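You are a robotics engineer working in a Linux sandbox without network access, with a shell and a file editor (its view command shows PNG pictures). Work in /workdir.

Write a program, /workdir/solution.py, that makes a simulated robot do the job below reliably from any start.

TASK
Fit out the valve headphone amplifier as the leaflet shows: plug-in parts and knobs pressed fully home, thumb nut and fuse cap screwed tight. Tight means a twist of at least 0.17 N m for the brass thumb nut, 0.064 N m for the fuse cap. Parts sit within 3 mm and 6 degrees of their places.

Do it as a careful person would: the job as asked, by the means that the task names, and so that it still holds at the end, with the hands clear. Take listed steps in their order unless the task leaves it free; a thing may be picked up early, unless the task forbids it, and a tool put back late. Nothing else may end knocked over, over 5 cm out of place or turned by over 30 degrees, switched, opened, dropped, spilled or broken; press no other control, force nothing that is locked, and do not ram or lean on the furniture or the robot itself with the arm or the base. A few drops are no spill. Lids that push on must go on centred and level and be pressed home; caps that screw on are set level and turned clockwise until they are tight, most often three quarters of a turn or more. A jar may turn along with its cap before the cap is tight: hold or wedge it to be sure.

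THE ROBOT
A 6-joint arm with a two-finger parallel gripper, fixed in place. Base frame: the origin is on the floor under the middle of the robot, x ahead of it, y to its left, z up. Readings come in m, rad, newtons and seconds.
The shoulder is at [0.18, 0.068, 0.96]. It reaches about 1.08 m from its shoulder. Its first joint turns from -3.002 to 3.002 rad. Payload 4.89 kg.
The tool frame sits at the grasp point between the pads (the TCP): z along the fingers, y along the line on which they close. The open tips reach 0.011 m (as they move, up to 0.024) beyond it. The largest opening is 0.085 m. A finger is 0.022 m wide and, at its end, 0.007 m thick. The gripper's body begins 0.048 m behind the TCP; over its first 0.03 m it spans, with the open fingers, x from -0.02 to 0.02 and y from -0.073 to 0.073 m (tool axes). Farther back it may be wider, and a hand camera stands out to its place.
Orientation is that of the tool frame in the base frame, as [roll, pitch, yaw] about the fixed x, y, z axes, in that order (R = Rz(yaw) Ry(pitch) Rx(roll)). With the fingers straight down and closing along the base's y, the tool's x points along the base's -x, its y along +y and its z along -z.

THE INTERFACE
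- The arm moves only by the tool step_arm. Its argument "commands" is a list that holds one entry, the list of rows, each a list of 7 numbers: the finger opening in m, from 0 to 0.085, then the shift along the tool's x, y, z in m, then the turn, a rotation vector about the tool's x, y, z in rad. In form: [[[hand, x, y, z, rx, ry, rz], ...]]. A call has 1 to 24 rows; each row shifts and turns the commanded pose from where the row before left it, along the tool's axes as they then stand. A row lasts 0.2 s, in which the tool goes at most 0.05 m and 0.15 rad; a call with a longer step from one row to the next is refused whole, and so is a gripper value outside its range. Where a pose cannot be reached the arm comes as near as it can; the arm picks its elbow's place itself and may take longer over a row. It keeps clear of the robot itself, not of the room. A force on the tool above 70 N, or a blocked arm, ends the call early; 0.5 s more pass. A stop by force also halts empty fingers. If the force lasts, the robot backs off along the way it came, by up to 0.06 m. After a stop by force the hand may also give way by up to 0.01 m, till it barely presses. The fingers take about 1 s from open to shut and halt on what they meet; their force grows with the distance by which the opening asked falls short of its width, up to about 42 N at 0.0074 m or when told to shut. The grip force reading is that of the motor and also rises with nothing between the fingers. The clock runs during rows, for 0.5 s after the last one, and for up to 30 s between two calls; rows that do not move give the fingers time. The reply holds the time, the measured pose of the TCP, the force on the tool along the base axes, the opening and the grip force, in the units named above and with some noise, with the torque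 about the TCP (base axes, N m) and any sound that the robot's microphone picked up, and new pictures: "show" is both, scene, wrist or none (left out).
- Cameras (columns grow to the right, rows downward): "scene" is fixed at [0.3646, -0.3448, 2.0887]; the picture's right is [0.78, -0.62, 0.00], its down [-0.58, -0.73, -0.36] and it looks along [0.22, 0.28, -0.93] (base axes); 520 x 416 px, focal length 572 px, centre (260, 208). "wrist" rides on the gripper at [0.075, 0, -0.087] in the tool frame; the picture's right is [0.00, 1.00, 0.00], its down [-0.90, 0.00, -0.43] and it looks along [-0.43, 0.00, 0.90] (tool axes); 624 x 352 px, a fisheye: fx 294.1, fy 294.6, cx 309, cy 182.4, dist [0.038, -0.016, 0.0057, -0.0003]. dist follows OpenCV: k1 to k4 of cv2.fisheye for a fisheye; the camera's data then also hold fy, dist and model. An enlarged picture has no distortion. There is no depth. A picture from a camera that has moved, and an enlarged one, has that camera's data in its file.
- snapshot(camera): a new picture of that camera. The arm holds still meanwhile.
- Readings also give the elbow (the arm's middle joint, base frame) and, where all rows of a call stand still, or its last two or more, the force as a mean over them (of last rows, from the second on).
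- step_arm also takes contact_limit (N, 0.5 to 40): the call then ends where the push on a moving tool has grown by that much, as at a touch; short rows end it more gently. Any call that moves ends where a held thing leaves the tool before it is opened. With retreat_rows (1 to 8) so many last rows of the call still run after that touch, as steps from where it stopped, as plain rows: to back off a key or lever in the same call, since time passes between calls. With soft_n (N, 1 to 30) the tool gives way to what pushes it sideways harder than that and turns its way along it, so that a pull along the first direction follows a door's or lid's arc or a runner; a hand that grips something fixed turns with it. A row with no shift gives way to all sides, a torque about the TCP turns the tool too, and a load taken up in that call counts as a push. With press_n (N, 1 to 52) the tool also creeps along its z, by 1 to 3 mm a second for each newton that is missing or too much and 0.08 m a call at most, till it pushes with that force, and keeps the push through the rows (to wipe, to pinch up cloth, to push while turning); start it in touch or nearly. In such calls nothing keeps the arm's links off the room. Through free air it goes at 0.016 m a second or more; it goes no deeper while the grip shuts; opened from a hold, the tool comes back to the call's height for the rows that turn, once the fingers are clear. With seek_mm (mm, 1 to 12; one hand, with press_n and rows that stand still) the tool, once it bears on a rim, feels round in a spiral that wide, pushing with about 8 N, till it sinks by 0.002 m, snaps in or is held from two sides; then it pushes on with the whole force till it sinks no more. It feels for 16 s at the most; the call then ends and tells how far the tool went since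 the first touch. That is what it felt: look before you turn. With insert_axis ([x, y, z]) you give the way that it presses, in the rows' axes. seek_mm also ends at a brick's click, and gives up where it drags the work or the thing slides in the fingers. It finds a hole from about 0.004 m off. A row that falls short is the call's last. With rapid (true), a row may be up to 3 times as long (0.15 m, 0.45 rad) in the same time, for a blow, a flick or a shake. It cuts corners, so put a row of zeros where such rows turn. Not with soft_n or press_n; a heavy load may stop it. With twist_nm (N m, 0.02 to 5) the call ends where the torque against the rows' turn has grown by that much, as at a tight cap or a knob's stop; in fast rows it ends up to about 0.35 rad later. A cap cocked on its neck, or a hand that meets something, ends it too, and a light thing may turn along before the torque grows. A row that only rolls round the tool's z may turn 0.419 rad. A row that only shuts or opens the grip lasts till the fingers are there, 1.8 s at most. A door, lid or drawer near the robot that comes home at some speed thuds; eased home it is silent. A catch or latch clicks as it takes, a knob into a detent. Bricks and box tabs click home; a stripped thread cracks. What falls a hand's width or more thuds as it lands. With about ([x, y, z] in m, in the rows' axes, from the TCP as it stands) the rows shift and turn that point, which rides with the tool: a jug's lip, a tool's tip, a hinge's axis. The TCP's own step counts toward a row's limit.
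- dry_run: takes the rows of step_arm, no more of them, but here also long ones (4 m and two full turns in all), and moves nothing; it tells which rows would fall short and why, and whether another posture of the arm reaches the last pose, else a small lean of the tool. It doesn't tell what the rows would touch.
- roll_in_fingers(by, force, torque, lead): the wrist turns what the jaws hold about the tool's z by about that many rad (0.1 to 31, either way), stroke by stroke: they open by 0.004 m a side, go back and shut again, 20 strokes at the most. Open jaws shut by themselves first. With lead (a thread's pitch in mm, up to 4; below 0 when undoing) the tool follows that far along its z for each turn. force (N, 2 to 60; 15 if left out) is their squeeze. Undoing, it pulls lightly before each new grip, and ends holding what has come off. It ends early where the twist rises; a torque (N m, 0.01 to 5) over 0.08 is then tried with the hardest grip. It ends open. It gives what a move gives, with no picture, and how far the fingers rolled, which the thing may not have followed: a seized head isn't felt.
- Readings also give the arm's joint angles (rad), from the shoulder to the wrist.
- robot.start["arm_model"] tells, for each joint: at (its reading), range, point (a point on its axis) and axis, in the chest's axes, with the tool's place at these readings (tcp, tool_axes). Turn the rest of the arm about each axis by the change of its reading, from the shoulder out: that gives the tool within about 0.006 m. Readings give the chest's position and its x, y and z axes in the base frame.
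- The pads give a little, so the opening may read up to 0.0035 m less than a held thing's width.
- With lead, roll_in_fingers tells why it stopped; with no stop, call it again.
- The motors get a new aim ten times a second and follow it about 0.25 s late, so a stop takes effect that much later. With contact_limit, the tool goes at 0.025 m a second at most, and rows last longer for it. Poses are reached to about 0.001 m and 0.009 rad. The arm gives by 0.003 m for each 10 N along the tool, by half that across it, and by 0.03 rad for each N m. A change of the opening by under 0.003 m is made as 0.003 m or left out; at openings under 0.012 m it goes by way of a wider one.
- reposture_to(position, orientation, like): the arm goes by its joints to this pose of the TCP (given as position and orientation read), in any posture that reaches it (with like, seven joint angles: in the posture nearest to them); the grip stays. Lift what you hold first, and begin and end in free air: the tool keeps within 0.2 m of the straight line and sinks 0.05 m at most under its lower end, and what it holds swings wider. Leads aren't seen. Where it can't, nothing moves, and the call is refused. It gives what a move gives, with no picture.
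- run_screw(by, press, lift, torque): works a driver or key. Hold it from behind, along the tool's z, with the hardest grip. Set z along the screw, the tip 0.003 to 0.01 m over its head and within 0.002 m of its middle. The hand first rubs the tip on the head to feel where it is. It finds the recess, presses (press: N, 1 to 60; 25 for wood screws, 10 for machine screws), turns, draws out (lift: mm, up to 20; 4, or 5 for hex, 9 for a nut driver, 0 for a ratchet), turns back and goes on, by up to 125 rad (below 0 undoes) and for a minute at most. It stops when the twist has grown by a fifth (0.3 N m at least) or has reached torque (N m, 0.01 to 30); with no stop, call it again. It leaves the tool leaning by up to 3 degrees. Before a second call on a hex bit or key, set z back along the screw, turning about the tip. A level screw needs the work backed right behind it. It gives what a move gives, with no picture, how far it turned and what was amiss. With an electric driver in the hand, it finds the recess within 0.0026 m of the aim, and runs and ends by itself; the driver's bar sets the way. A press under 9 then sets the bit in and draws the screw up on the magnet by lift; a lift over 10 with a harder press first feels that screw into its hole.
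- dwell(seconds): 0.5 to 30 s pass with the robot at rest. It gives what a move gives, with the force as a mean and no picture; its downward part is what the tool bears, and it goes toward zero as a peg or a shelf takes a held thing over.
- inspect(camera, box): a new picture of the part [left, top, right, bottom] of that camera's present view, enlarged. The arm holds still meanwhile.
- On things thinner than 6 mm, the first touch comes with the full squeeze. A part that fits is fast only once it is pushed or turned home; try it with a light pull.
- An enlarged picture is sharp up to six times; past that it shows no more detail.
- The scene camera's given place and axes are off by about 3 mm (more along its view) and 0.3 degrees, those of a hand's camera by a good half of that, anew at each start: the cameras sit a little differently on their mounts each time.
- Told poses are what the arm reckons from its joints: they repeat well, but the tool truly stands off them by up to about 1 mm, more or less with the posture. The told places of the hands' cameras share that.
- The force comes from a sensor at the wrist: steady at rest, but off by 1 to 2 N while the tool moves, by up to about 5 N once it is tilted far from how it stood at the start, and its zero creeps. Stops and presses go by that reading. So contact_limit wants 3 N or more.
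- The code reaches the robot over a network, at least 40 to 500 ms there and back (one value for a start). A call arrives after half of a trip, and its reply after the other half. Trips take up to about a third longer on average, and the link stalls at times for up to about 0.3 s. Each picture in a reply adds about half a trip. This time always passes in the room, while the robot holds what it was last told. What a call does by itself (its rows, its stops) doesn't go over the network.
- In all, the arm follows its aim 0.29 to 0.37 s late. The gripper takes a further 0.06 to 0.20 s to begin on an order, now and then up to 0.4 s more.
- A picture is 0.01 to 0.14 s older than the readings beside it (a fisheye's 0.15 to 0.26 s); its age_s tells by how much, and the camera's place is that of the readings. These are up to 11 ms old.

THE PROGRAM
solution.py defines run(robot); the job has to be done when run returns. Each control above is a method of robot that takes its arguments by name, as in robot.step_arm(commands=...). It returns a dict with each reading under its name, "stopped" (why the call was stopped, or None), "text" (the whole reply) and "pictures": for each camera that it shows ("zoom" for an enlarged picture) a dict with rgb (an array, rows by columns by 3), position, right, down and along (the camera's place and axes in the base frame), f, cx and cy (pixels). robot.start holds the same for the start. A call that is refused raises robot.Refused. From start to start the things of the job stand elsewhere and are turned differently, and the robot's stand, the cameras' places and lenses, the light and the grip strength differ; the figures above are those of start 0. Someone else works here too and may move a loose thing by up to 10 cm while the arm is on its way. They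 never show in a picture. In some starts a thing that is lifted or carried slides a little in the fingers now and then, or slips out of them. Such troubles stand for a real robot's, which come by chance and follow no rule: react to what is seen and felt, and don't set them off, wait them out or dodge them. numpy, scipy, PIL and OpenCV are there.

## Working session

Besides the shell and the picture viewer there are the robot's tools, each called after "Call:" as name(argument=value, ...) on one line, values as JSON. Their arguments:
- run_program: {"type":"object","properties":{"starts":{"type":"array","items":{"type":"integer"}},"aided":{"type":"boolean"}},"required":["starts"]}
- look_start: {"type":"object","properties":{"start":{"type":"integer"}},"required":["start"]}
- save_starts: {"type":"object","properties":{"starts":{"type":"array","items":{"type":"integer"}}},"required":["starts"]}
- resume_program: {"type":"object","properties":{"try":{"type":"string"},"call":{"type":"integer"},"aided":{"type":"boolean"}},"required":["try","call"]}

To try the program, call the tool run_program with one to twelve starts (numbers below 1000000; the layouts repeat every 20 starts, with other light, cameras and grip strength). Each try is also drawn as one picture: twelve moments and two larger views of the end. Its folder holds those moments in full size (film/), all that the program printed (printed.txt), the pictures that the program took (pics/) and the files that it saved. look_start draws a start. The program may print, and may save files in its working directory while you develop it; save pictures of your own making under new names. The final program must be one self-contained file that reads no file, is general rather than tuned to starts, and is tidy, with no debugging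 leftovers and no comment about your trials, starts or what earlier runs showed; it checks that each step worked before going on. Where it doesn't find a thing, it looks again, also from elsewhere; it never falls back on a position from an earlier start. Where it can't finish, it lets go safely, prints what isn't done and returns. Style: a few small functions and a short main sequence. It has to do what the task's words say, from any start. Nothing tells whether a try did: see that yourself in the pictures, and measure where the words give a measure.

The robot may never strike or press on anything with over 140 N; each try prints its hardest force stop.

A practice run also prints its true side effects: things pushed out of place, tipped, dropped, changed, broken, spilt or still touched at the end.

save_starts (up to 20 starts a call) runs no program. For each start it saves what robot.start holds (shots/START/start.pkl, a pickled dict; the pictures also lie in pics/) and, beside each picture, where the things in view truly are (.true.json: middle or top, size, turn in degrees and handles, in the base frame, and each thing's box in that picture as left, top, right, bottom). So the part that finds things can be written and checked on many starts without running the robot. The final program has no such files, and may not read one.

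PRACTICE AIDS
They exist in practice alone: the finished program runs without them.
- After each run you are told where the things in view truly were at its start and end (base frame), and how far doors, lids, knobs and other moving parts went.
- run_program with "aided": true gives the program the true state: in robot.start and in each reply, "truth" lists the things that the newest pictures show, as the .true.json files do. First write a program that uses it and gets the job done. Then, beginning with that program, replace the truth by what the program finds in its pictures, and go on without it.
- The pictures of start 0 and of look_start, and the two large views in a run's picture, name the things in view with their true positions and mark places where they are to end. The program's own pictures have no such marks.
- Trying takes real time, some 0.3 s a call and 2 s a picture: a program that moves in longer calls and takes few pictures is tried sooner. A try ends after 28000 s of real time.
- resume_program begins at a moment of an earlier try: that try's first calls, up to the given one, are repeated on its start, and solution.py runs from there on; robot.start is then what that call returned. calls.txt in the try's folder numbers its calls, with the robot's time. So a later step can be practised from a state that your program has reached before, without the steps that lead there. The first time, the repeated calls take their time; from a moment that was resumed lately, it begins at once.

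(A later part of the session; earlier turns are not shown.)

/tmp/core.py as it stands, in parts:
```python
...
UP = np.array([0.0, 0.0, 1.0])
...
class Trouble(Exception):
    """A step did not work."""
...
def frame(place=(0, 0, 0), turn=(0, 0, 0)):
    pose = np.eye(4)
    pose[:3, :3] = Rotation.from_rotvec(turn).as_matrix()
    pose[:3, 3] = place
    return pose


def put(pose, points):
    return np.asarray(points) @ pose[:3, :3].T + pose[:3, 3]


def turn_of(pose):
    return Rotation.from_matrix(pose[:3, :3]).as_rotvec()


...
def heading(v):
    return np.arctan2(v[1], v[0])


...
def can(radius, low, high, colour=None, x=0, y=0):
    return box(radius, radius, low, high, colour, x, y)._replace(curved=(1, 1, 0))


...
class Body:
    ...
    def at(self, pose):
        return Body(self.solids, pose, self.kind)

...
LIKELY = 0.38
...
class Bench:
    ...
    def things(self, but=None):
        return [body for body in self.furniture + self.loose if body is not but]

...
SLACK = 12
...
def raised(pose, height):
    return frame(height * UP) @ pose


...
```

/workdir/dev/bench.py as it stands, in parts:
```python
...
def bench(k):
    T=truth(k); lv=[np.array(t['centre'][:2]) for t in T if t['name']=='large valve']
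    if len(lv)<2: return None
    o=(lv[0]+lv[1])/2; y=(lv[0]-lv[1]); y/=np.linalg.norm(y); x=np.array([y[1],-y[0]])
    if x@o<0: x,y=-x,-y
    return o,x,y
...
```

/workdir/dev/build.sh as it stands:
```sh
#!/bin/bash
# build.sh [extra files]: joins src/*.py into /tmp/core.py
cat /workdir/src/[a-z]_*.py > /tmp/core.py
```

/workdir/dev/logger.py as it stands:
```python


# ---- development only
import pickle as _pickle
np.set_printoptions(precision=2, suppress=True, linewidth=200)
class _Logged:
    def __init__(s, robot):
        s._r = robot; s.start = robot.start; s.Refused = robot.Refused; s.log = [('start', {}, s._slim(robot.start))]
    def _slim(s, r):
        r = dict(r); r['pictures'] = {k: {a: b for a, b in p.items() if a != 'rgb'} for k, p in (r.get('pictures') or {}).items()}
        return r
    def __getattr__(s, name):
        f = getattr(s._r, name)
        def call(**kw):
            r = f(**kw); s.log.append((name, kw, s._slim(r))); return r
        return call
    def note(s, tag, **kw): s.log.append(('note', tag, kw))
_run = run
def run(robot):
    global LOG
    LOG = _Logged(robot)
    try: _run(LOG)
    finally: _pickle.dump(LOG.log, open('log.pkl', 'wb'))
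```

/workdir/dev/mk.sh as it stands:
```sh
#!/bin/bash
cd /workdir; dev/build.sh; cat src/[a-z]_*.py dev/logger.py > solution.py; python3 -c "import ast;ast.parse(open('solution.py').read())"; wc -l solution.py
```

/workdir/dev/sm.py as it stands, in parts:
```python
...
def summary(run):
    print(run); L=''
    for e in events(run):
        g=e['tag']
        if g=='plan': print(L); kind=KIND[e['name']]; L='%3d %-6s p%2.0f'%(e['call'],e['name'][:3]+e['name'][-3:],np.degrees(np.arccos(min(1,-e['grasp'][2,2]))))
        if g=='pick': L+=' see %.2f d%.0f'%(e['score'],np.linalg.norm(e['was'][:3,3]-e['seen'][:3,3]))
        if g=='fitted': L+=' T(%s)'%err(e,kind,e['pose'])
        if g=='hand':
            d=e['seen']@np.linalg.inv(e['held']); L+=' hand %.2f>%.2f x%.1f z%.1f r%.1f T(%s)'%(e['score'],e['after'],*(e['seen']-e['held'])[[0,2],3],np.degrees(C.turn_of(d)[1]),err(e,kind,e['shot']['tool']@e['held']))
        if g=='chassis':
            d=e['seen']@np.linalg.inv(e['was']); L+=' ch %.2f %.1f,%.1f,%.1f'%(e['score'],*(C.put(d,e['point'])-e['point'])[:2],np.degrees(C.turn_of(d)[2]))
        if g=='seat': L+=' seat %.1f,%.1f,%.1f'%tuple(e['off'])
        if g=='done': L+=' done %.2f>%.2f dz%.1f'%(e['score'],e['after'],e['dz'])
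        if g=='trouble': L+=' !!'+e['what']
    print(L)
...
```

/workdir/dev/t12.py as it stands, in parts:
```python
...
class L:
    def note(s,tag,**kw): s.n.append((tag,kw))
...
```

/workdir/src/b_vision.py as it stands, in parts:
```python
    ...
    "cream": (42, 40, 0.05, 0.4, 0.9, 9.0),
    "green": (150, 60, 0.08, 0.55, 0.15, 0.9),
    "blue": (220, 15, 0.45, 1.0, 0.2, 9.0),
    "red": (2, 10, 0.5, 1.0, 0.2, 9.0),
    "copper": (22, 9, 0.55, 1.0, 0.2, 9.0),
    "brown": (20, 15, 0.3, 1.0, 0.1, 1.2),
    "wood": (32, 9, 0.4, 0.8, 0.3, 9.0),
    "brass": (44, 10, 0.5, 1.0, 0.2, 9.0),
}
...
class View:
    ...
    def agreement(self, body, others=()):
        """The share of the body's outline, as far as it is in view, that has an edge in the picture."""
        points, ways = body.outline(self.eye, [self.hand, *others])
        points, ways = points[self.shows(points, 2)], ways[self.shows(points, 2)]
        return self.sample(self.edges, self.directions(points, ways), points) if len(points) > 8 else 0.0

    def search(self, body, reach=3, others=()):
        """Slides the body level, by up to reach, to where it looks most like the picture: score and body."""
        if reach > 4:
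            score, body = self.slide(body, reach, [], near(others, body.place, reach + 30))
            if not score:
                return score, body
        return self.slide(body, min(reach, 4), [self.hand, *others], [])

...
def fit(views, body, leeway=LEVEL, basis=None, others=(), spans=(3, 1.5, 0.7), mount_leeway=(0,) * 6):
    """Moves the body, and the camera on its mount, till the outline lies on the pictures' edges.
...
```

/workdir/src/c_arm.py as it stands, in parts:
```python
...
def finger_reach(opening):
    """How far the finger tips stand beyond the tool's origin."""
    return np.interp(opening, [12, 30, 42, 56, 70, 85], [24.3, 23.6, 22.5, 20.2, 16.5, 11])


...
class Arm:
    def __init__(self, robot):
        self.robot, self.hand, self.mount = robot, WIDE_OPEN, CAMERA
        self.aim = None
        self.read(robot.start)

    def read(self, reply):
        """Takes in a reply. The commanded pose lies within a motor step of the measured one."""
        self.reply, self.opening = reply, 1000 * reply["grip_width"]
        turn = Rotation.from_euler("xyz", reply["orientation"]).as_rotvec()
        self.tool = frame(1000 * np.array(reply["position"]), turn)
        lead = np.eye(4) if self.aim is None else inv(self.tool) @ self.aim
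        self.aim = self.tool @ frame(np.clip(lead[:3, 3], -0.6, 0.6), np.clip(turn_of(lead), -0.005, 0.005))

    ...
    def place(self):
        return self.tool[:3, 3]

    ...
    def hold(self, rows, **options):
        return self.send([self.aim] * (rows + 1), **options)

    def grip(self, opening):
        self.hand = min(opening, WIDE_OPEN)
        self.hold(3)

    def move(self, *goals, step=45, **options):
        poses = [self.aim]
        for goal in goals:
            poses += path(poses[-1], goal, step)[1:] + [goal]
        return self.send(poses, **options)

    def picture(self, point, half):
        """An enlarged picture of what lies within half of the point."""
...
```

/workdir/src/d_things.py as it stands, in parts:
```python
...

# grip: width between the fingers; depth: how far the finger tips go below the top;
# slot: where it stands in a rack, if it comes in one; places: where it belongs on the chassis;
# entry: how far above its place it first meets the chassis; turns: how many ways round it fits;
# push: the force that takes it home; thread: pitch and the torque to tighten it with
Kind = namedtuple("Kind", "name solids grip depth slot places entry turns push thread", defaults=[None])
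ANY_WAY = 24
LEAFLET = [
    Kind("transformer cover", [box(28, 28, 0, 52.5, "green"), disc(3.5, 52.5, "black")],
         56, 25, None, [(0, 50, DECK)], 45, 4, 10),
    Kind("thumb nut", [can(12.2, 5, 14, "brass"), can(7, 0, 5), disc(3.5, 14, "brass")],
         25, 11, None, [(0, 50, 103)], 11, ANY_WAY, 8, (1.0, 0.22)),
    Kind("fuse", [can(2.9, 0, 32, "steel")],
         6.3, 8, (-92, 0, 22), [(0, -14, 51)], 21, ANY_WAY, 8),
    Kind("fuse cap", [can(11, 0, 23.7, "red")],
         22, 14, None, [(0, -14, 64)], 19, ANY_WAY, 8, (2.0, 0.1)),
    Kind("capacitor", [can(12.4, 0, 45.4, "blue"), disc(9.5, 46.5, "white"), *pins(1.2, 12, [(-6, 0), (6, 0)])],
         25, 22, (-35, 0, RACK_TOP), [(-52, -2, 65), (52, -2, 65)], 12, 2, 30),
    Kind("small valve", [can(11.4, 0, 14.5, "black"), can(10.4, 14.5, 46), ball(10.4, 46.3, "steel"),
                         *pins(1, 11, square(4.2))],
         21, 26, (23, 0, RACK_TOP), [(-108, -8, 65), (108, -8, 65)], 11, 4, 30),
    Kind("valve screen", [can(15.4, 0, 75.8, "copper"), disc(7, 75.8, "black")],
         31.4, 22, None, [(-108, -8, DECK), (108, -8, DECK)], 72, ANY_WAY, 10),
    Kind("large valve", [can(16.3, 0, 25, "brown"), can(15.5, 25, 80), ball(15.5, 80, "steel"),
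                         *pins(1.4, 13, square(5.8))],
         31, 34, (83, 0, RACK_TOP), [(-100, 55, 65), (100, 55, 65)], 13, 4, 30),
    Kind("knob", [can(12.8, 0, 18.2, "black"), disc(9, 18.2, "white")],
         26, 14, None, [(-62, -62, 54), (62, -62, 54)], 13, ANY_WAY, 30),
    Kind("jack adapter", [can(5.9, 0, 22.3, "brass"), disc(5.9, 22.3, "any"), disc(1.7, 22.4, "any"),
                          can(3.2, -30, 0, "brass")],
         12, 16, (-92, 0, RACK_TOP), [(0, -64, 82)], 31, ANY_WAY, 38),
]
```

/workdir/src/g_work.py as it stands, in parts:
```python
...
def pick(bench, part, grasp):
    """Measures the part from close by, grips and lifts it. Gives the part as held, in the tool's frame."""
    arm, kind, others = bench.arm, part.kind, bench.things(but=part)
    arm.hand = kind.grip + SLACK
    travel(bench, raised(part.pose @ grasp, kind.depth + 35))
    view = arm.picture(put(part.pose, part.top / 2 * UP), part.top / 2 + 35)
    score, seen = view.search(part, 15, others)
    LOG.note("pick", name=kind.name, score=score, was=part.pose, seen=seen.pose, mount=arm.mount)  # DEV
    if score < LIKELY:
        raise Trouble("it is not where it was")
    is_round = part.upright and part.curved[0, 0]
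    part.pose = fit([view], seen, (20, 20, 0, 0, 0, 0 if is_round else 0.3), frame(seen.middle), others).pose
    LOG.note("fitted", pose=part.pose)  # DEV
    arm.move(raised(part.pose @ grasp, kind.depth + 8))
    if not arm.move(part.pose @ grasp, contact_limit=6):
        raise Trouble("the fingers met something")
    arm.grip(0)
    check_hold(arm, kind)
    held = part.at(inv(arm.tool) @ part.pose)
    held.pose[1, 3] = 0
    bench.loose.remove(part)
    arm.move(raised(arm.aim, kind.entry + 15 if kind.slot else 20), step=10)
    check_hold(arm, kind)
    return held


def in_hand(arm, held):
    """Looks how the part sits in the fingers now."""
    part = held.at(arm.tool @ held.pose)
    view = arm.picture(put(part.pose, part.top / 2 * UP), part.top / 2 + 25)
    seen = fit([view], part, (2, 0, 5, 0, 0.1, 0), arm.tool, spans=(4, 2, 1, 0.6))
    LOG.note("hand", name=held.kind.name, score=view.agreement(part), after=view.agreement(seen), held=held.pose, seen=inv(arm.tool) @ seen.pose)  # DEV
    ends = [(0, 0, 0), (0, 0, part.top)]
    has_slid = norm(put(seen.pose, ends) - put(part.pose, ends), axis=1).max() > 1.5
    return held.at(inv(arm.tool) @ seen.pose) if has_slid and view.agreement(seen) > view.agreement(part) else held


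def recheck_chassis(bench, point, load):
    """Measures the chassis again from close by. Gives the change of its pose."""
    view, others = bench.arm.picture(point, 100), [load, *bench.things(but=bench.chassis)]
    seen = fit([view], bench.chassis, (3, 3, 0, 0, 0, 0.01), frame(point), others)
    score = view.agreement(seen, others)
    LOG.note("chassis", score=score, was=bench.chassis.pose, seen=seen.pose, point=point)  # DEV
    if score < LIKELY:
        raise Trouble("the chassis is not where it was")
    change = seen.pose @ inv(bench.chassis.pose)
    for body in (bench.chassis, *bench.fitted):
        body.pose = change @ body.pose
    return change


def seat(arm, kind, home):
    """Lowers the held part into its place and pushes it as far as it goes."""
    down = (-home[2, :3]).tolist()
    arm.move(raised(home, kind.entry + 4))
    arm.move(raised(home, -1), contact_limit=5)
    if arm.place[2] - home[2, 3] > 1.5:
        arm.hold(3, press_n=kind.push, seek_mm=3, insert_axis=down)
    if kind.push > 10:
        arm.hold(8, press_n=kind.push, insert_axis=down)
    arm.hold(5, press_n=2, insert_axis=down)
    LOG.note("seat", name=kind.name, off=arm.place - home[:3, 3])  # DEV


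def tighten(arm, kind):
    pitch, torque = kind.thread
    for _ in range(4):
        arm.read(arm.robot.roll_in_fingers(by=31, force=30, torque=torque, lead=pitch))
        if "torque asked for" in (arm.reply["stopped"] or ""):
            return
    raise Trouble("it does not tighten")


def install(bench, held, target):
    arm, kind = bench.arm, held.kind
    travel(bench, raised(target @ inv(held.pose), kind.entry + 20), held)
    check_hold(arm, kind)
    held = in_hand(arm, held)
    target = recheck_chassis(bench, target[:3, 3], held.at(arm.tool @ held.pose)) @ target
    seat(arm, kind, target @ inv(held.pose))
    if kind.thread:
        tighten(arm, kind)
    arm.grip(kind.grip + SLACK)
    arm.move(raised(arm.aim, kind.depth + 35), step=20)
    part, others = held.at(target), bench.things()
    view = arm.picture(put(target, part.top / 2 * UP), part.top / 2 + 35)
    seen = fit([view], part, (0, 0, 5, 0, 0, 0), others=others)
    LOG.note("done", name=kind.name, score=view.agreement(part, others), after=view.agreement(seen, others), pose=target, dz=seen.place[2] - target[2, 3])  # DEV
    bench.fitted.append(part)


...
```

```bash
cd /workdir; python3 - <<'E'
import re
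s=open('src/b_vision.py').read()
s=s.replace('"green": (150, 60, 0.08, 0.55, 0.15, 0.9)','"green": (130, 55, 0.08, 0.4, 0.15, 0.9)').replace('"blue": (220, 15, 0.45,','"blue": (228, 18, 0.35,').replace('"copper": (22, 9, 0.55,','"copper": (23, 6, 0.45,').replace('"brass": (44, 10, 0.5,','"brass": (42, 10, 0.5,').replace('"brown": (20, 15,','"brown": (24, 14,')
open('src/b_vision.py','w').write(s)
s=open('src/d_things.py').read()
s=s.replace('[can(5.9, 0, 22.3, "brass"), disc','[can(5.9, 0, 22.3, "vivid"), disc').replace('can(3.2, -30, 0, "brass")','can(3.2, -30, 0, "vivid")')
a=s.index('# grip: width'); b=s.index('ANY_WAY')
s=s[:a]+'''# grip: width between the fingers; depth: how far the finger tips go below the top;
# slot: where it stands in a rack, if it comes in one; places: where it belongs on the chassis;
# turns: how many ways round it fits; entry: how far above its place it first meets the chassis;
# rest: how far above its place it comes to rest unpushed; push: the most force that the grip may give it;
# thread: its pitch and the torque to tighten it with
Kind = namedtuple("Kind", "name solids grip depth slot places turns entry rest push thread", defaults=[None])
'''+s[b:]
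for a,b in (("45, 4, 10)","4, 45, 0, 10)"),("11, ANY_WAY, 8, (1.0","ANY_WAY, 11, 6, 8, (1.0"),("21, ANY_WAY, 8)","ANY_WAY, 21, 0, 8)"),("19, ANY_WAY, 8, (2.0","ANY_WAY, 19, 4, 8, (2.0"),("12, 2, 30)","2, 12, 7, 30)"),("11, 4, 30)","4, 11, 7, 30)"),("72, ANY_WAY, 10)","ANY_WAY, 72, 0, 10)"),("13, 4, 30)","4, 13, 7, 30)"),("13, ANY_WAY, 30)","ANY_WAY, 13, 7, 14)"),("31, ANY_WAY, 38)","ANY_WAY, 31, 7, 38)")):
    assert a in s,a; s=s.replace(a,b)
open('src/d_things.py','w').write(s)
s=open('src/c_arm.py').read()
s=s.replace("        self.aim = None\n","        self.aim, self.heard = None, \"\"\n").replace('''        turn = Rotation.from_euler("xyz", reply''','''        self.heard += str(reply.get("heard", ""))\n        turn = Rotation.from_euler("xyz", reply''')
open('src/c_arm.py','w').write(s)
s=open('src/g_work.py').read()
s=s.replace('''    score, seen = view.search(part, 15, others)
    LOG.note("pick", name=kind.name, score=score, was=part.pose, seen=seen.pose, mount=arm.mount)  # DEV
    if score < LIKELY:
        raise Trouble("it is not where it was")
    is_round = part.upright and part.curved[0, 0]
    part.pose = fit([view], seen, (20, 20, 0, 0, 0, 0 if is_round else 0.3), frame(seen.middle), others).pose
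''','''    seen = view.search(part, 4, others)[1]
    is_round = part.upright and part.curved[0, 0]
    seen = fit([view], seen, (20, 20, 0, 0, 0, 0 if is_round else 0.3), frame(seen.middle), others)
    LOG.note("pick", name=kind.name, score=view.agreement(seen, others), was=part.pose, seen=seen.pose, mount=arm.mount)  # DEV
    if view.agreement(seen, others) < 0.5:
        raise Trouble("it is not where it was")
    part.pose = seen.pose
''')
a=s.index('def in_hand'); b=s.index('def recheck')
s=s[:a]+'''def in_hand(arm, held):
    """Looks how far the part has slid down between the fingers."""
    part = held.at(arm.tool @ held.pose)
    view = arm.picture(put(part.pose, (part.top / 2 - 5) * UP), part.top / 2 + 30)
    basis = frame(part.place, heading(arm.tool[:3, 1]) * UP)
    tries = [fit([view], part.at(raised(part.pose, -slid)), (1, 0, 5, 0, 0, 0), basis, spans=(2, 1, 0.6))
             for slid in range(0, held.kind.depth, 3)]
    seen = max(tries, key=view.agreement)
    LOG.note("hand", name=held.kind.name, score=view.agreement(part), after=view.agreement(seen), held=held.pose, seen=inv(arm.tool) @ seen.pose)  # DEV
    return held.at(inv(arm.tool) @ raised(part.pose, seen.place[2] - part.place[2]))


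'''+s[b:]
a=s.index('def seat'); b=s.index('def tighten')
s=s[:a]+'''def seat(arm, kind, home):
    """Lowers the held part into its place, feeling for the way in, and pushes it."""
    down = (-home[2, :3]).tolist()
    arm.move(raised(home, kind.entry + 4))
    arm.move(raised(home, -2), step=2.5, contact_limit=4)
    LOG.note("touch", gap=arm.place[2] - home[2, 3])  # DEV
    if arm.place[2] - home[2, 3] > kind.rest + 1.5:
        arm.hold(3, press_n=min(kind.push, 14), seek_mm=3, insert_axis=down)
    if kind.push > 10:
        arm.hold(10, press_n=kind.push, insert_axis=down)
    arm.hold(5, press_n=2, insert_axis=down)
    LOG.note("seat", name=kind.name, off=arm.place - home[:3, 3], heard=arm.heard)  # DEV


def thumb(arm, part):
    """Presses on the part's top with the shut finger tips."""
    top = arm.aim.copy()
    lowest = put(top, [(x, 0, finger_reach(0)) for x in (-11, 0, 11)])
    top[:3, 3] += put(part.pose, part.top * UP) - (*lowest[1, :2], lowest[:, 2].min())
    down = (-top[2, :3]).tolist()
    arm.grip(0)
    arm.move(raised(top, part.kind.entry + 3))
    arm.hold(25, press_n=36, insert_axis=down)
    arm.hold(5, press_n=2, insert_axis=down)
    LOG.note("thumb", off=arm.place - top[:3, 3], heard=arm.heard)  # DEV
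    arm.move(raised(top, 35), step=20)
    arm.grip(part.kind.grip + SLACK)


'''+s[b:]
s=s.replace('''    seat(arm, kind, target @ inv(held.pose))
''','''    arm.heard = ""
    seat(arm, kind, target @ inv(held.pose))
''').replace('''    part, others = held.at(target), bench.things()
''','''    part, others = held.at(target), bench.things()
    if kind.push > 10 and "snap" not in arm.heard:
        thumb(arm, part)
''').replace("seen = fit([view], part, (0, 0, 5, 0, 0, 0), others=others)","seen = fit([view], part, (1, 0, 5, 0, 0, 0), frame(part.place, heading(arm.tool[:3, 1]) * UP), others)")
open('src/g_work.py','w').write(s)
s=open('dev/sm.py').read()
s=s.replace("""' hand %.2f>%.2f x%.1f z%.1f r%.1f T(%s)'%(e['score'],e['after'],*(e['seen']-e['held'])[[0,2],3],np.degrees(C.turn_of(d)[1]),""","""' hand %.2f>%.2f y%.1f z%.1f T(%s)'%(e['score'],e['after'],*(e['seen']-e['held'])[[1,2],3],""")
s=s.replace("""        if g=='seat': L+=' seat %.1f,%.1f,%.1f'%tuple(e['off'])""","""        if g=='touch': L+=' gap %.1f'%e['gap']
        if g in('seat','thumb'): L+=' '+g+' %.1f,%.1f,%.1f '%tuple(e['off'])+e['heard']""")
open('dev/sm.py','w').write(s)
E
dev/mk.sh
```

```text
908 solution.py
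```

Call:
run_program(starts=[41,43,45,46], aided=true)

```text
start 41: the program ran to its end; ended at 826 s after 281 calls; force stops 0; side effects: none; picture: runs/013_start41/film.png
truly, at the start (base frame, m): amplifier chassis middle [0.783, -0.126, 0.797], turned 91.0 degrees; valve screen middle [0.599, -0.07, 0.778], turned -122.0 degrees; valve screen middle [0.606, -0.002, 0.778], turned -58.0 degrees; transformer cover middle [0.635, -0.147, 0.766], turned 77.0 degrees; fuse middle [0.645, 0.09, 0.778], turned -90.0 degrees; large valve middle [0.82, 0.09, 0.815], turned -90.0 degrees; small valve middle [0.76, 0.09, 0.796], turned -90.0 degrees; capacitor middle [0.702, 0.09, 0.791], turned -90.0 degrees; control knob middle [0.538, -0.403, 0.749], turned 108.0 degrees; large valve middle [0.82, -0.34, 0.815], turned -90.0 degrees; small valve middle [0.76, -0.34, 0.796], turned -90.0 degrees; capacitor middle [0.702, -0.34, 0.791], turned -90.0 degrees; control knob middle [0.549, -0.184, 0.749], turned -32.0 degrees; brass thumb nut middle [0.661, -0.061, 0.747], turned 113.0 degrees; fuse cap middle [0.659, -0.28, 0.752], turned -70.0 degrees; jack adapter middle [0.645, -0.34, 0.77], turned -90.0 degrees
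truly, at the end (base frame, m): amplifier chassis middle [0.783, -0.126, 0.797], turned 91.0 degrees; valve screen middle [0.792, -0.235, 0.828], turned -135.0 degrees; valve screen middle [0.79, -0.018, 0.828], turned -103.0 degrees; transformer cover middle [0.733, -0.127, 0.816], turned 91.0 degrees; large valve middle [0.728, -0.227, 0.846], turned -89.0 degrees; small valve middle [0.792, -0.235, 0.828], turned -179.0 degrees; capacitor middle [0.784, -0.075, 0.822], turned -89.0 degrees; control knob middle [0.844, -0.064, 0.803], turned 138.0 degrees; large valve middle [0.727, -0.027, 0.846], turned -89.0 degrees; small valve middle [0.791, -0.018, 0.828], turned -179.0 degrees; capacitor middle [0.785, -0.178, 0.822], turned -89.0 degrees; control knob middle [0.846, -0.188, 0.803], turned 0.0 degrees; brass thumb nut middle [0.733, -0.127, 0.85], turned 101.0 degrees; fuse cap middle [0.797, -0.126, 0.816], turned 41.0 degrees; jack adapter middle [0.847, -0.126, 0.818], turned -59.0 degrees; amplifier leaflet middle [0.995, -0.144, 0.873], turned -90.0 degrees

start 43: the program ran to its end; ended at 781 s after 280 calls; force stops 0; side effects: none; picture: runs/013_start43/film.png
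truly, at the start (base frame, m): amplifier chassis middle [0.491, -0.603, 0.797], turned -133.0 degrees; valve screen middle [0.476, -0.42, 0.778], turned -117.0 degrees; valve screen middle [0.35, -0.395, 0.778], turned -108.0 degrees; transformer cover middle [0.545, -0.25, 0.766], turned 128.0 degrees; fuse middle [0.555, -0.357, 0.778], turned -135.0 degrees; large valve middle [0.679, -0.481, 0.815], turned -135.0 degrees; small valve middle [0.636, -0.438, 0.796], turned -135.0 degrees; capacitor middle [0.595, -0.397, 0.791], turned -135.0 degrees; control knob middle [0.711, -0.388, 0.749], turned 180.0 degrees; large valve middle [0.375, -0.785, 0.815], turned -135.0 degrees; small valve middle [0.332, -0.742, 0.796], turned -135.0 degrees; capacitor middle [0.291, -0.701, 0.791], turned -135.0 degrees; control knob middle [0.327, -0.534, 0.749], turned 132.0 degrees; brass thumb nut middle [0.404, -0.435, 0.747], turned -7.0 degrees; fuse cap middle [0.171, -0.605, 0.752], turned -74.0 degrees; jack adapter middle [0.251, -0.661, 0.77], turned -135.0 degrees
truly, at the end (base frame, m): amplifier chassis middle [0.491, -0.603, 0.797], turned -133.0 degrees; valve screen middle [0.411, -0.677, 0.828], turned -163.0 degrees; valve screen middle [0.559, -0.52, 0.828], turned -136.0 degrees; transformer cover middle [0.528, -0.637, 0.816], turned 137.0 degrees; large valve middle [0.599, -0.568, 0.846], turned -133.0 degrees; small valve middle [0.56, -0.52, 0.828], turned 137.0 degrees; capacitor middle [0.454, -0.64, 0.822], turned -133.0 degrees; control knob middle [0.404, -0.606, 0.803], turned 106.0 degrees; large valve middle [0.463, -0.714, 0.846], turned -133.0 degrees; small valve middle [0.411, -0.676, 0.828], turned 137.0 degrees; capacitor middle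 [0.525, -0.564, 0.822], turned -133.0 degrees; control knob middle [0.489, -0.516, 0.803], turned 163.0 degrees; brass thumb nut middle [0.528, -0.638, 0.85], turned -45.0 degrees; fuse cap middle [0.481, -0.594, 0.816], turned -20.0 degrees; jack adapter middle [0.445, -0.56, 0.818], turned -103.0 degrees; amplifier leaflet middle [0.641, -0.769, 0.873], turned -135.0 degrees

start 45: the program ran to its end; ended at 171 s after 56 calls; force stops 0; side effects: am cover on the floor; picture: runs/013_start45/film.png
truly, at the start (base frame, m): amplifier chassis middle [0.754, 0.021, 0.797], turned 4.0 degrees; valve screen middle [0.806, 0.335, 0.778], turned -177.0 degrees; valve screen middle [0.638, 0.287, 0.778], turned 154.0 degrees; transformer cover middle [0.616, 0.202, 0.766], turned 164.0 degrees; fuse middle [0.695, 0.24, 0.778], turned -90.0 degrees; large valve middle [0.87, 0.24, 0.815], turned -90.0 degrees; small valve middle [0.81, 0.24, 0.796], turned -90.0 degrees; capacitor middle [0.752, 0.24, 0.791], turned -90.0 degrees; control knob middle [0.823, -0.246, 0.749], turned -49.0 degrees; large valve middle [0.87, -0.19, 0.815], turned -90.0 degrees; small valve middle [0.81, -0.19, 0.796], turned -90.0 degrees; capacitor middle [0.752, -0.19, 0.791], turned -90.0 degrees; control knob middle [0.571, 0.097, 0.749], turned 151.0 degrees; brass thumb nut middle [0.693, -0.11, 0.747], turned -70.0 degrees; fuse cap middle [0.807, -0.114, 0.752], turned 170.0 degrees; jack adapter middle [0.695, -0.19, 0.77], turned -90.0 degrees
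truly, at the end (base frame, m): amplifier chassis middle [0.754, 0.021, 0.797], turned 4.0 degrees; valve screen middle [0.806, 0.335, 0.778], turned -177.0 degrees; valve screen middle [0.638, 0.287, 0.778], turned 154.0 degrees; transformer cover middle [0.488, 0.136, 0.028], turned 51.0 degrees; fuse middle [0.695, 0.24, 0.778], turned -90.0 degrees; large valve middle [0.87, 0.24, 0.815], turned -90.0 degrees; small valve middle [0.81, 0.24, 0.796], turned -90.0 degrees; capacitor middle [0.752, 0.24, 0.791], turned -90.0 degrees; control knob middle [0.823, -0.246, 0.749], turned -49.0 degrees; large valve middle [0.87, -0.19, 0.815], turned -90.0 degrees; small valve middle [0.81, -0.19, 0.796], turned -90.0 degrees; capacitor middle [0.752, -0.19, 0.791], turned -90.0 degrees; control knob middle [0.571, 0.097, 0.749], turned 151.0 degrees; brass thumb nut middle [0.693, -0.11, 0.747], turned -70.0 degrees; fuse cap middle [0.807, -0.114, 0.752], turned 170.0 degrees; jack adapter middle [0.695, -0.19, 0.77], turned -90.0 degrees
transformer cover: the way is blocked
transformer cover: it is not where it was
Not finished: the transformer cover is not fitted

start 46: the program ran to its end; ended at 848 s after 276 calls; force stops 0; side effects: none; picture: runs/013_start46/film.png
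truly, at the start (base frame, m): amplifier chassis middle [0.764, -0.103, 0.797], turned -90.0 degrees; valve screen middle [0.897, 0.202, 0.778], turned 118.0 degrees; valve screen middle [0.83, 0.09, 0.778], turned -9.0 degrees; transformer cover middle [0.602, -0.061, 0.766], turned 90.0 degrees; fuse middle [0.645, 0.14, 0.778], turned -90.0 degrees; large valve middle [0.82, 0.14, 0.815], turned -90.0 degrees; small valve middle [0.76, 0.14, 0.796], turned -90.0 degrees; capacitor middle [0.702, 0.14, 0.791], turned -90.0 degrees; control knob middle [0.749, -0.381, 0.749], turned -16.0 degrees; large valve middle [0.82, -0.29, 0.815], turned -90.0 degrees; small valve middle [0.76, -0.29, 0.796], turned -90.0 degrees; capacitor middle [0.702, -0.29, 0.791], turned -90.0 degrees; control knob middle [0.547, -0.282, 0.749], turned 72.0 degrees; brass thumb nut middle [0.553, 0.072, 0.747], turned 1.0 degrees; fuse cap middle [0.842, -0.403, 0.752], turned -8.0 degrees; jack adapter middle [0.645, -0.29, 0.77], turned -90.0 degrees
truly, at the end (base frame, m): amplifier chassis middle [0.764, -0.103, 0.797], turned -90.0 degrees; valve screen middle [0.756, -0.211, 0.828], turned 59.0 degrees; valve screen middle [0.756, 0.005, 0.828], turned 21.0 degrees; transformer cover middle [0.815, -0.103, 0.816], turned 90.0 degrees; large valve middle [0.819, -0.003, 0.846], turned -90.0 degrees; small valve middle [0.757, 0.005, 0.828], turned -180.0 degrees; capacitor middle [0.762, -0.155, 0.823], turned -90.0 degrees; control knob middle [0.702, -0.165, 0.803], turned 104.0 degrees; large valve middle [0.82, -0.203, 0.846], turned -90.0 degrees; small valve middle [0.757, -0.211, 0.828], turned -180.0 degrees; capacitor middle [0.762, -0.051, 0.822], turned -90.0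 degrees; control knob middle [0.702, -0.041, 0.803], turned 117.0 degrees; brass thumb nut middle [0.814, -0.103, 0.85], turned -22.0 degrees; fuse cap middle [0.75, -0.103, 0.816], turned 105.0 degrees; jack adapter middle [0.7, -0.104, 0.818], turned -61.0 degrees; amplifier leaflet middle [0.975, -0.161, 0.873], turned -88.0 degrees
```

```bash
cd /workdir; ls; ls dev src; wc -l src/*; cat dev/mk.sh; cat src/a_geometry.py
```

```text
dev
mont.py
pics
runs
shots
solution.py
src
start0
dev:
ba.py
base.py
bench.py
build.sh
col.py
e1.py
e2.py
e3.py
e4.py
e5.py
e6.py
e7.py
lay.py
logger.py
logs.py
meas.py
mk.sh
rv.py
side.py
sm.py
t1.py
t10.py
t11.py
t12.py
t13.py
t2.py
t3.py
t4.py
t5.py
t6.py
t7.py
t8.py
t9.py

src:
a_geometry.py
b_vision.py
c_arm.py
d_things.py
e_bench.py
f_plan.py
g_work.py
  198 src/a_geometry.py
  167 src/b_vision.py
  125 src/c_arm.py
   64 src/d_things.py
  103 src/e_bench.py
   61 src/f_plan.py
  167 src/g_work.py
  885 total
#!/bin/bash
cd /workdir; dev/build.sh; cat src/[a-z]_*.py dev/logger.py > solution.py; python3 -c "import ast;ast.parse(open('solution.py').read())"; wc -l solution.py
"""Fits out the valve headphone amplifier. Lengths are in mm, angles in rad.

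Every thing is described once, as a few boxes, cans and balls. That description serves to find
it in the hand camera's pictures, to measure its pose and to keep the hand clear of it.
"""
from collections import namedtuple
from functools import cached_property
from itertools import product

import cv2
import numpy as np
from numpy.linalg import inv, norm
from scipy.optimize import least_squares
from scipy.spatial.transform import Rotation

UP = np.array([0.0, 0.0, 1.0])
TABLE = 740.0


class Trouble(Exception):
    """A step did not work."""


# ---------------------------------------------------------------- geometry

def frame(place=(0, 0, 0), turn=(0, 0, 0)):
    pose = np.eye(4)
    pose[:3, :3] = Rotation.from_rotvec(turn).as_matrix()
    pose[:3, 3] = place
    return pose


def put(pose, points):
    return np.asarray(points) @ pose[:3, :3].T + pose[:3, 3]


def turn_of(pose):
    return Rotation.from_matrix(pose[:3, :3]).as_rotvec()


def unit(v):
    return v / (norm(v, axis=-1, keepdims=True) + 1e-12)


def heading(v):
    return np.arctan2(v[1], v[0])


def pointing_down(yaw, tilt=0.0):
    """Tool orientation that faces along yaw; a positive tilt swings the fingers forward."""
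    return frame(turn=yaw * UP) @ frame(turn=(0, np.pi - tilt, 0))


Solid = namedtuple("Solid", "centre half curved colour")


def box(x_half, y_half, low, high, colour=None, x=0, y=0):
    return Solid((x, y, (low + high) / 2), (x_half, y_half, (high - low) / 2), (0, 0, 0), colour)


def can(radius, low, high, colour=None, x=0, y=0):
    return box(radius, radius, low, high, colour, x, y)._replace(curved=(1, 1, 0))


def disc(radius, z, colour):
    return can(radius, z - 0.1, z + 0.1, colour)


def ball(radius, z, colour=None):
    return Solid((0, 0, z), (radius,) * 3, (1, 1, 1), colour)


def strokes(solid, eye):
    """A solid's edges and outlines, as seen from eye, as polylines about its centre."""
    (hx, hy, hz), eye = solid.half, eye - solid.centre
    angles = np.linspace(0, 2 * np.pi, int(np.clip(4 * hx, 16, 48)) + 1)
    circle = np.c_[np.cos(angles), np.sin(angles), 0 * angles]
    if solid.curved[2]:
        across = unit(np.cross(eye, (0.6, 0.8, 0)))
        plane = np.array([across, np.cross(unit(eye), across), UP])
        near = hx / norm(eye)
        return [hx * (near * unit(eye) + np.sqrt(1 - min(near, 1) ** 2) * circle @ plane)]

    def line(a, b):
        return np.linspace(a, b, int(np.clip(norm(a - b) / 2, 2, 30)) + 1)

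    if solid.curved[0]:
        rims = [hx * circle]
        grazing = heading(eye) + np.arccos(hx / max(hx, norm(eye[:2]))) * np.array([-1, 1])
        posts = hx * np.c_[np.cos(grazing), np.sin(grazing), [0, 0]]
    else:
        posts = np.array([[hx, hy, 0], [-hx, hy, 0], [-hx, -hy, 0], [hx, -hy, 0]])
        rims = [line(posts[k - 1], posts[k]) for k in range(4)]
    if hz < 0.5:
        return rims
    return ([rim + z * UP for rim in rims for z in (hz, -hz)]
            + [line(post - hz * UP, post + hz * UP) for post in posts])


class Body:
    """Solids that share a pose."""

    def __init__(self, solids, pose, kind=None):
        self.solids, self.pose, self.kind = solids, pose, kind
        self.centre, self.half, self.curved = (np.array([s[k] for s in solids], float) for k in range(3))

    def at(self, pose):
        return Body(self.solids, pose, self.kind)

    @property
    def place(self):
        return self.pose[:3, 3]

    @property
    def middle(self):
        return put(self.pose, self.centre[0])

    @property
    def top(self):
        """The height of the body over its own origin."""
        return (self.centre + self.half)[:, 2].max()

    @property
    def upright(self):
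        return self.pose[2, 2] > 0.9

    def turned(self, angles):
        """Copies turned about the vertical through the middle."""
        return [self.at(frame(self.middle, angle * UP) @ frame(-self.middle) @ self.pose) for angle in angles]

    def distance(self, points):
        """How far each point is from each solid, 0 inside it."""
        offset = np.abs(put(inv(self.pose), points)[:, None] - self.centre)
        flat = np.maximum(offset - self.half, 0) * (1 - self.curved)
        radial = np.maximum(norm(offset * self.curved, axis=2) - self.half[:, 0], 0)
        return np.hypot(norm(flat, axis=2), radial)

    def hits(self, eye, points, shrink=0.0):
        """For each ray from eye to a point, and each solid: the share of the way at which it enters."""
        half = np.maximum(self.half - shrink, 1e-3)
        start = (put(inv(self.pose), eye) - self.centre) / half
        way = ((points - eye) @ self.pose[:3, :3])[:, None] / half + 1e-12
        near, far = (-np.sign(way) - start) / way, (np.sign(way) - start) / way
        a = (way * way * self.curved).sum(2) + 1e-12
        b = (way * start * self.curved).sum(2)
        root = b * b - a * ((start * start * self.curved).sum(1) - 1)
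        enter = np.maximum(near.max(2), (-b - np.sqrt(np.abs(root))) / a)
        leave = np.minimum(far.min(2), (-b + np.sqrt(np.abs(root))) / a)
        return np.where((root > 0) & (enter < leave) & (enter > 0), enter, np.inf)

    @property
    def opaque(self):
        return Body([s for s in self.solids if s.colour], self.pose)

    def outline(self, eye, others):
        """Points on the edges that can be seen from eye, and the edges' directions there."""
        own, own_eye = self.opaque, put(inv(self.pose), eye)
        lines = [line + s.centre for s in own.solids for line in strokes(s, own_eye)]
        points = put(self.pose, np.vstack([(line[1:] + line[:-1]) / 2 for line in lines]))
        ways = unit(np.vstack([np.diff(line, axis=0) for line in lines])) @ self.pose[:3, :3].T
        seen = in_sight(eye, points, [own, *others])
        return points[seen], ways[seen]

    def patches(self, eye, others):
        """For each colour, points of the surface that show it to eye."""
        own = self.opaque
        z = np.linspace(-0.95, 0.95, 30)
        pattern = 0.87 * unit(np.c_[np.cos(37 * z), np.sin(37 * z), z / np.sqrt(1 - z * z)])
        aims = put(self.pose, (own.centre[:, None] + own.half[:, None] * pattern).reshape(-1, 3))
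        shares = own.hits(eye, aims)
        points = eye + np.minimum(shares.min(1), 1)[:, None] * (aims - eye)
        colours = np.array([s.colour for s in own.solids])[shares.argmin(1)]
        seen = in_sight(eye, points, others)
        return {colour: thinned(points[seen & (colours == colour)], 24) for colour in set(colours[seen])}

    def cloud(self, spacing):
        """Points that fill the body."""
        points = []
        for centre, half, curved in zip(self.centre, self.half, self.curved):
            grid = np.array(list(product(*(np.linspace(-1, 1, int(2 * h / spacing) + 2) for h in half))))
            grid /= 1 + curved * (np.maximum(norm(grid * curved, axis=1, keepdims=True), 1) - 1)
            points.append(centre + half * grid)
        return put(self.pose, np.vstack(points))


def near(bodies, point, radius):
    return [body for body in bodies if body.distance(point[None]).min() < radius]


def in_sight(eye, points, bodies, shrink=0.15):
    seen = np.ones(len(points), bool)
    for body in bodies:
        seen &= body.hits(eye, points, shrink).min(1) > 1
    return seen


def thinned(items, most):
    return items[::len(items) // most + 1]
```

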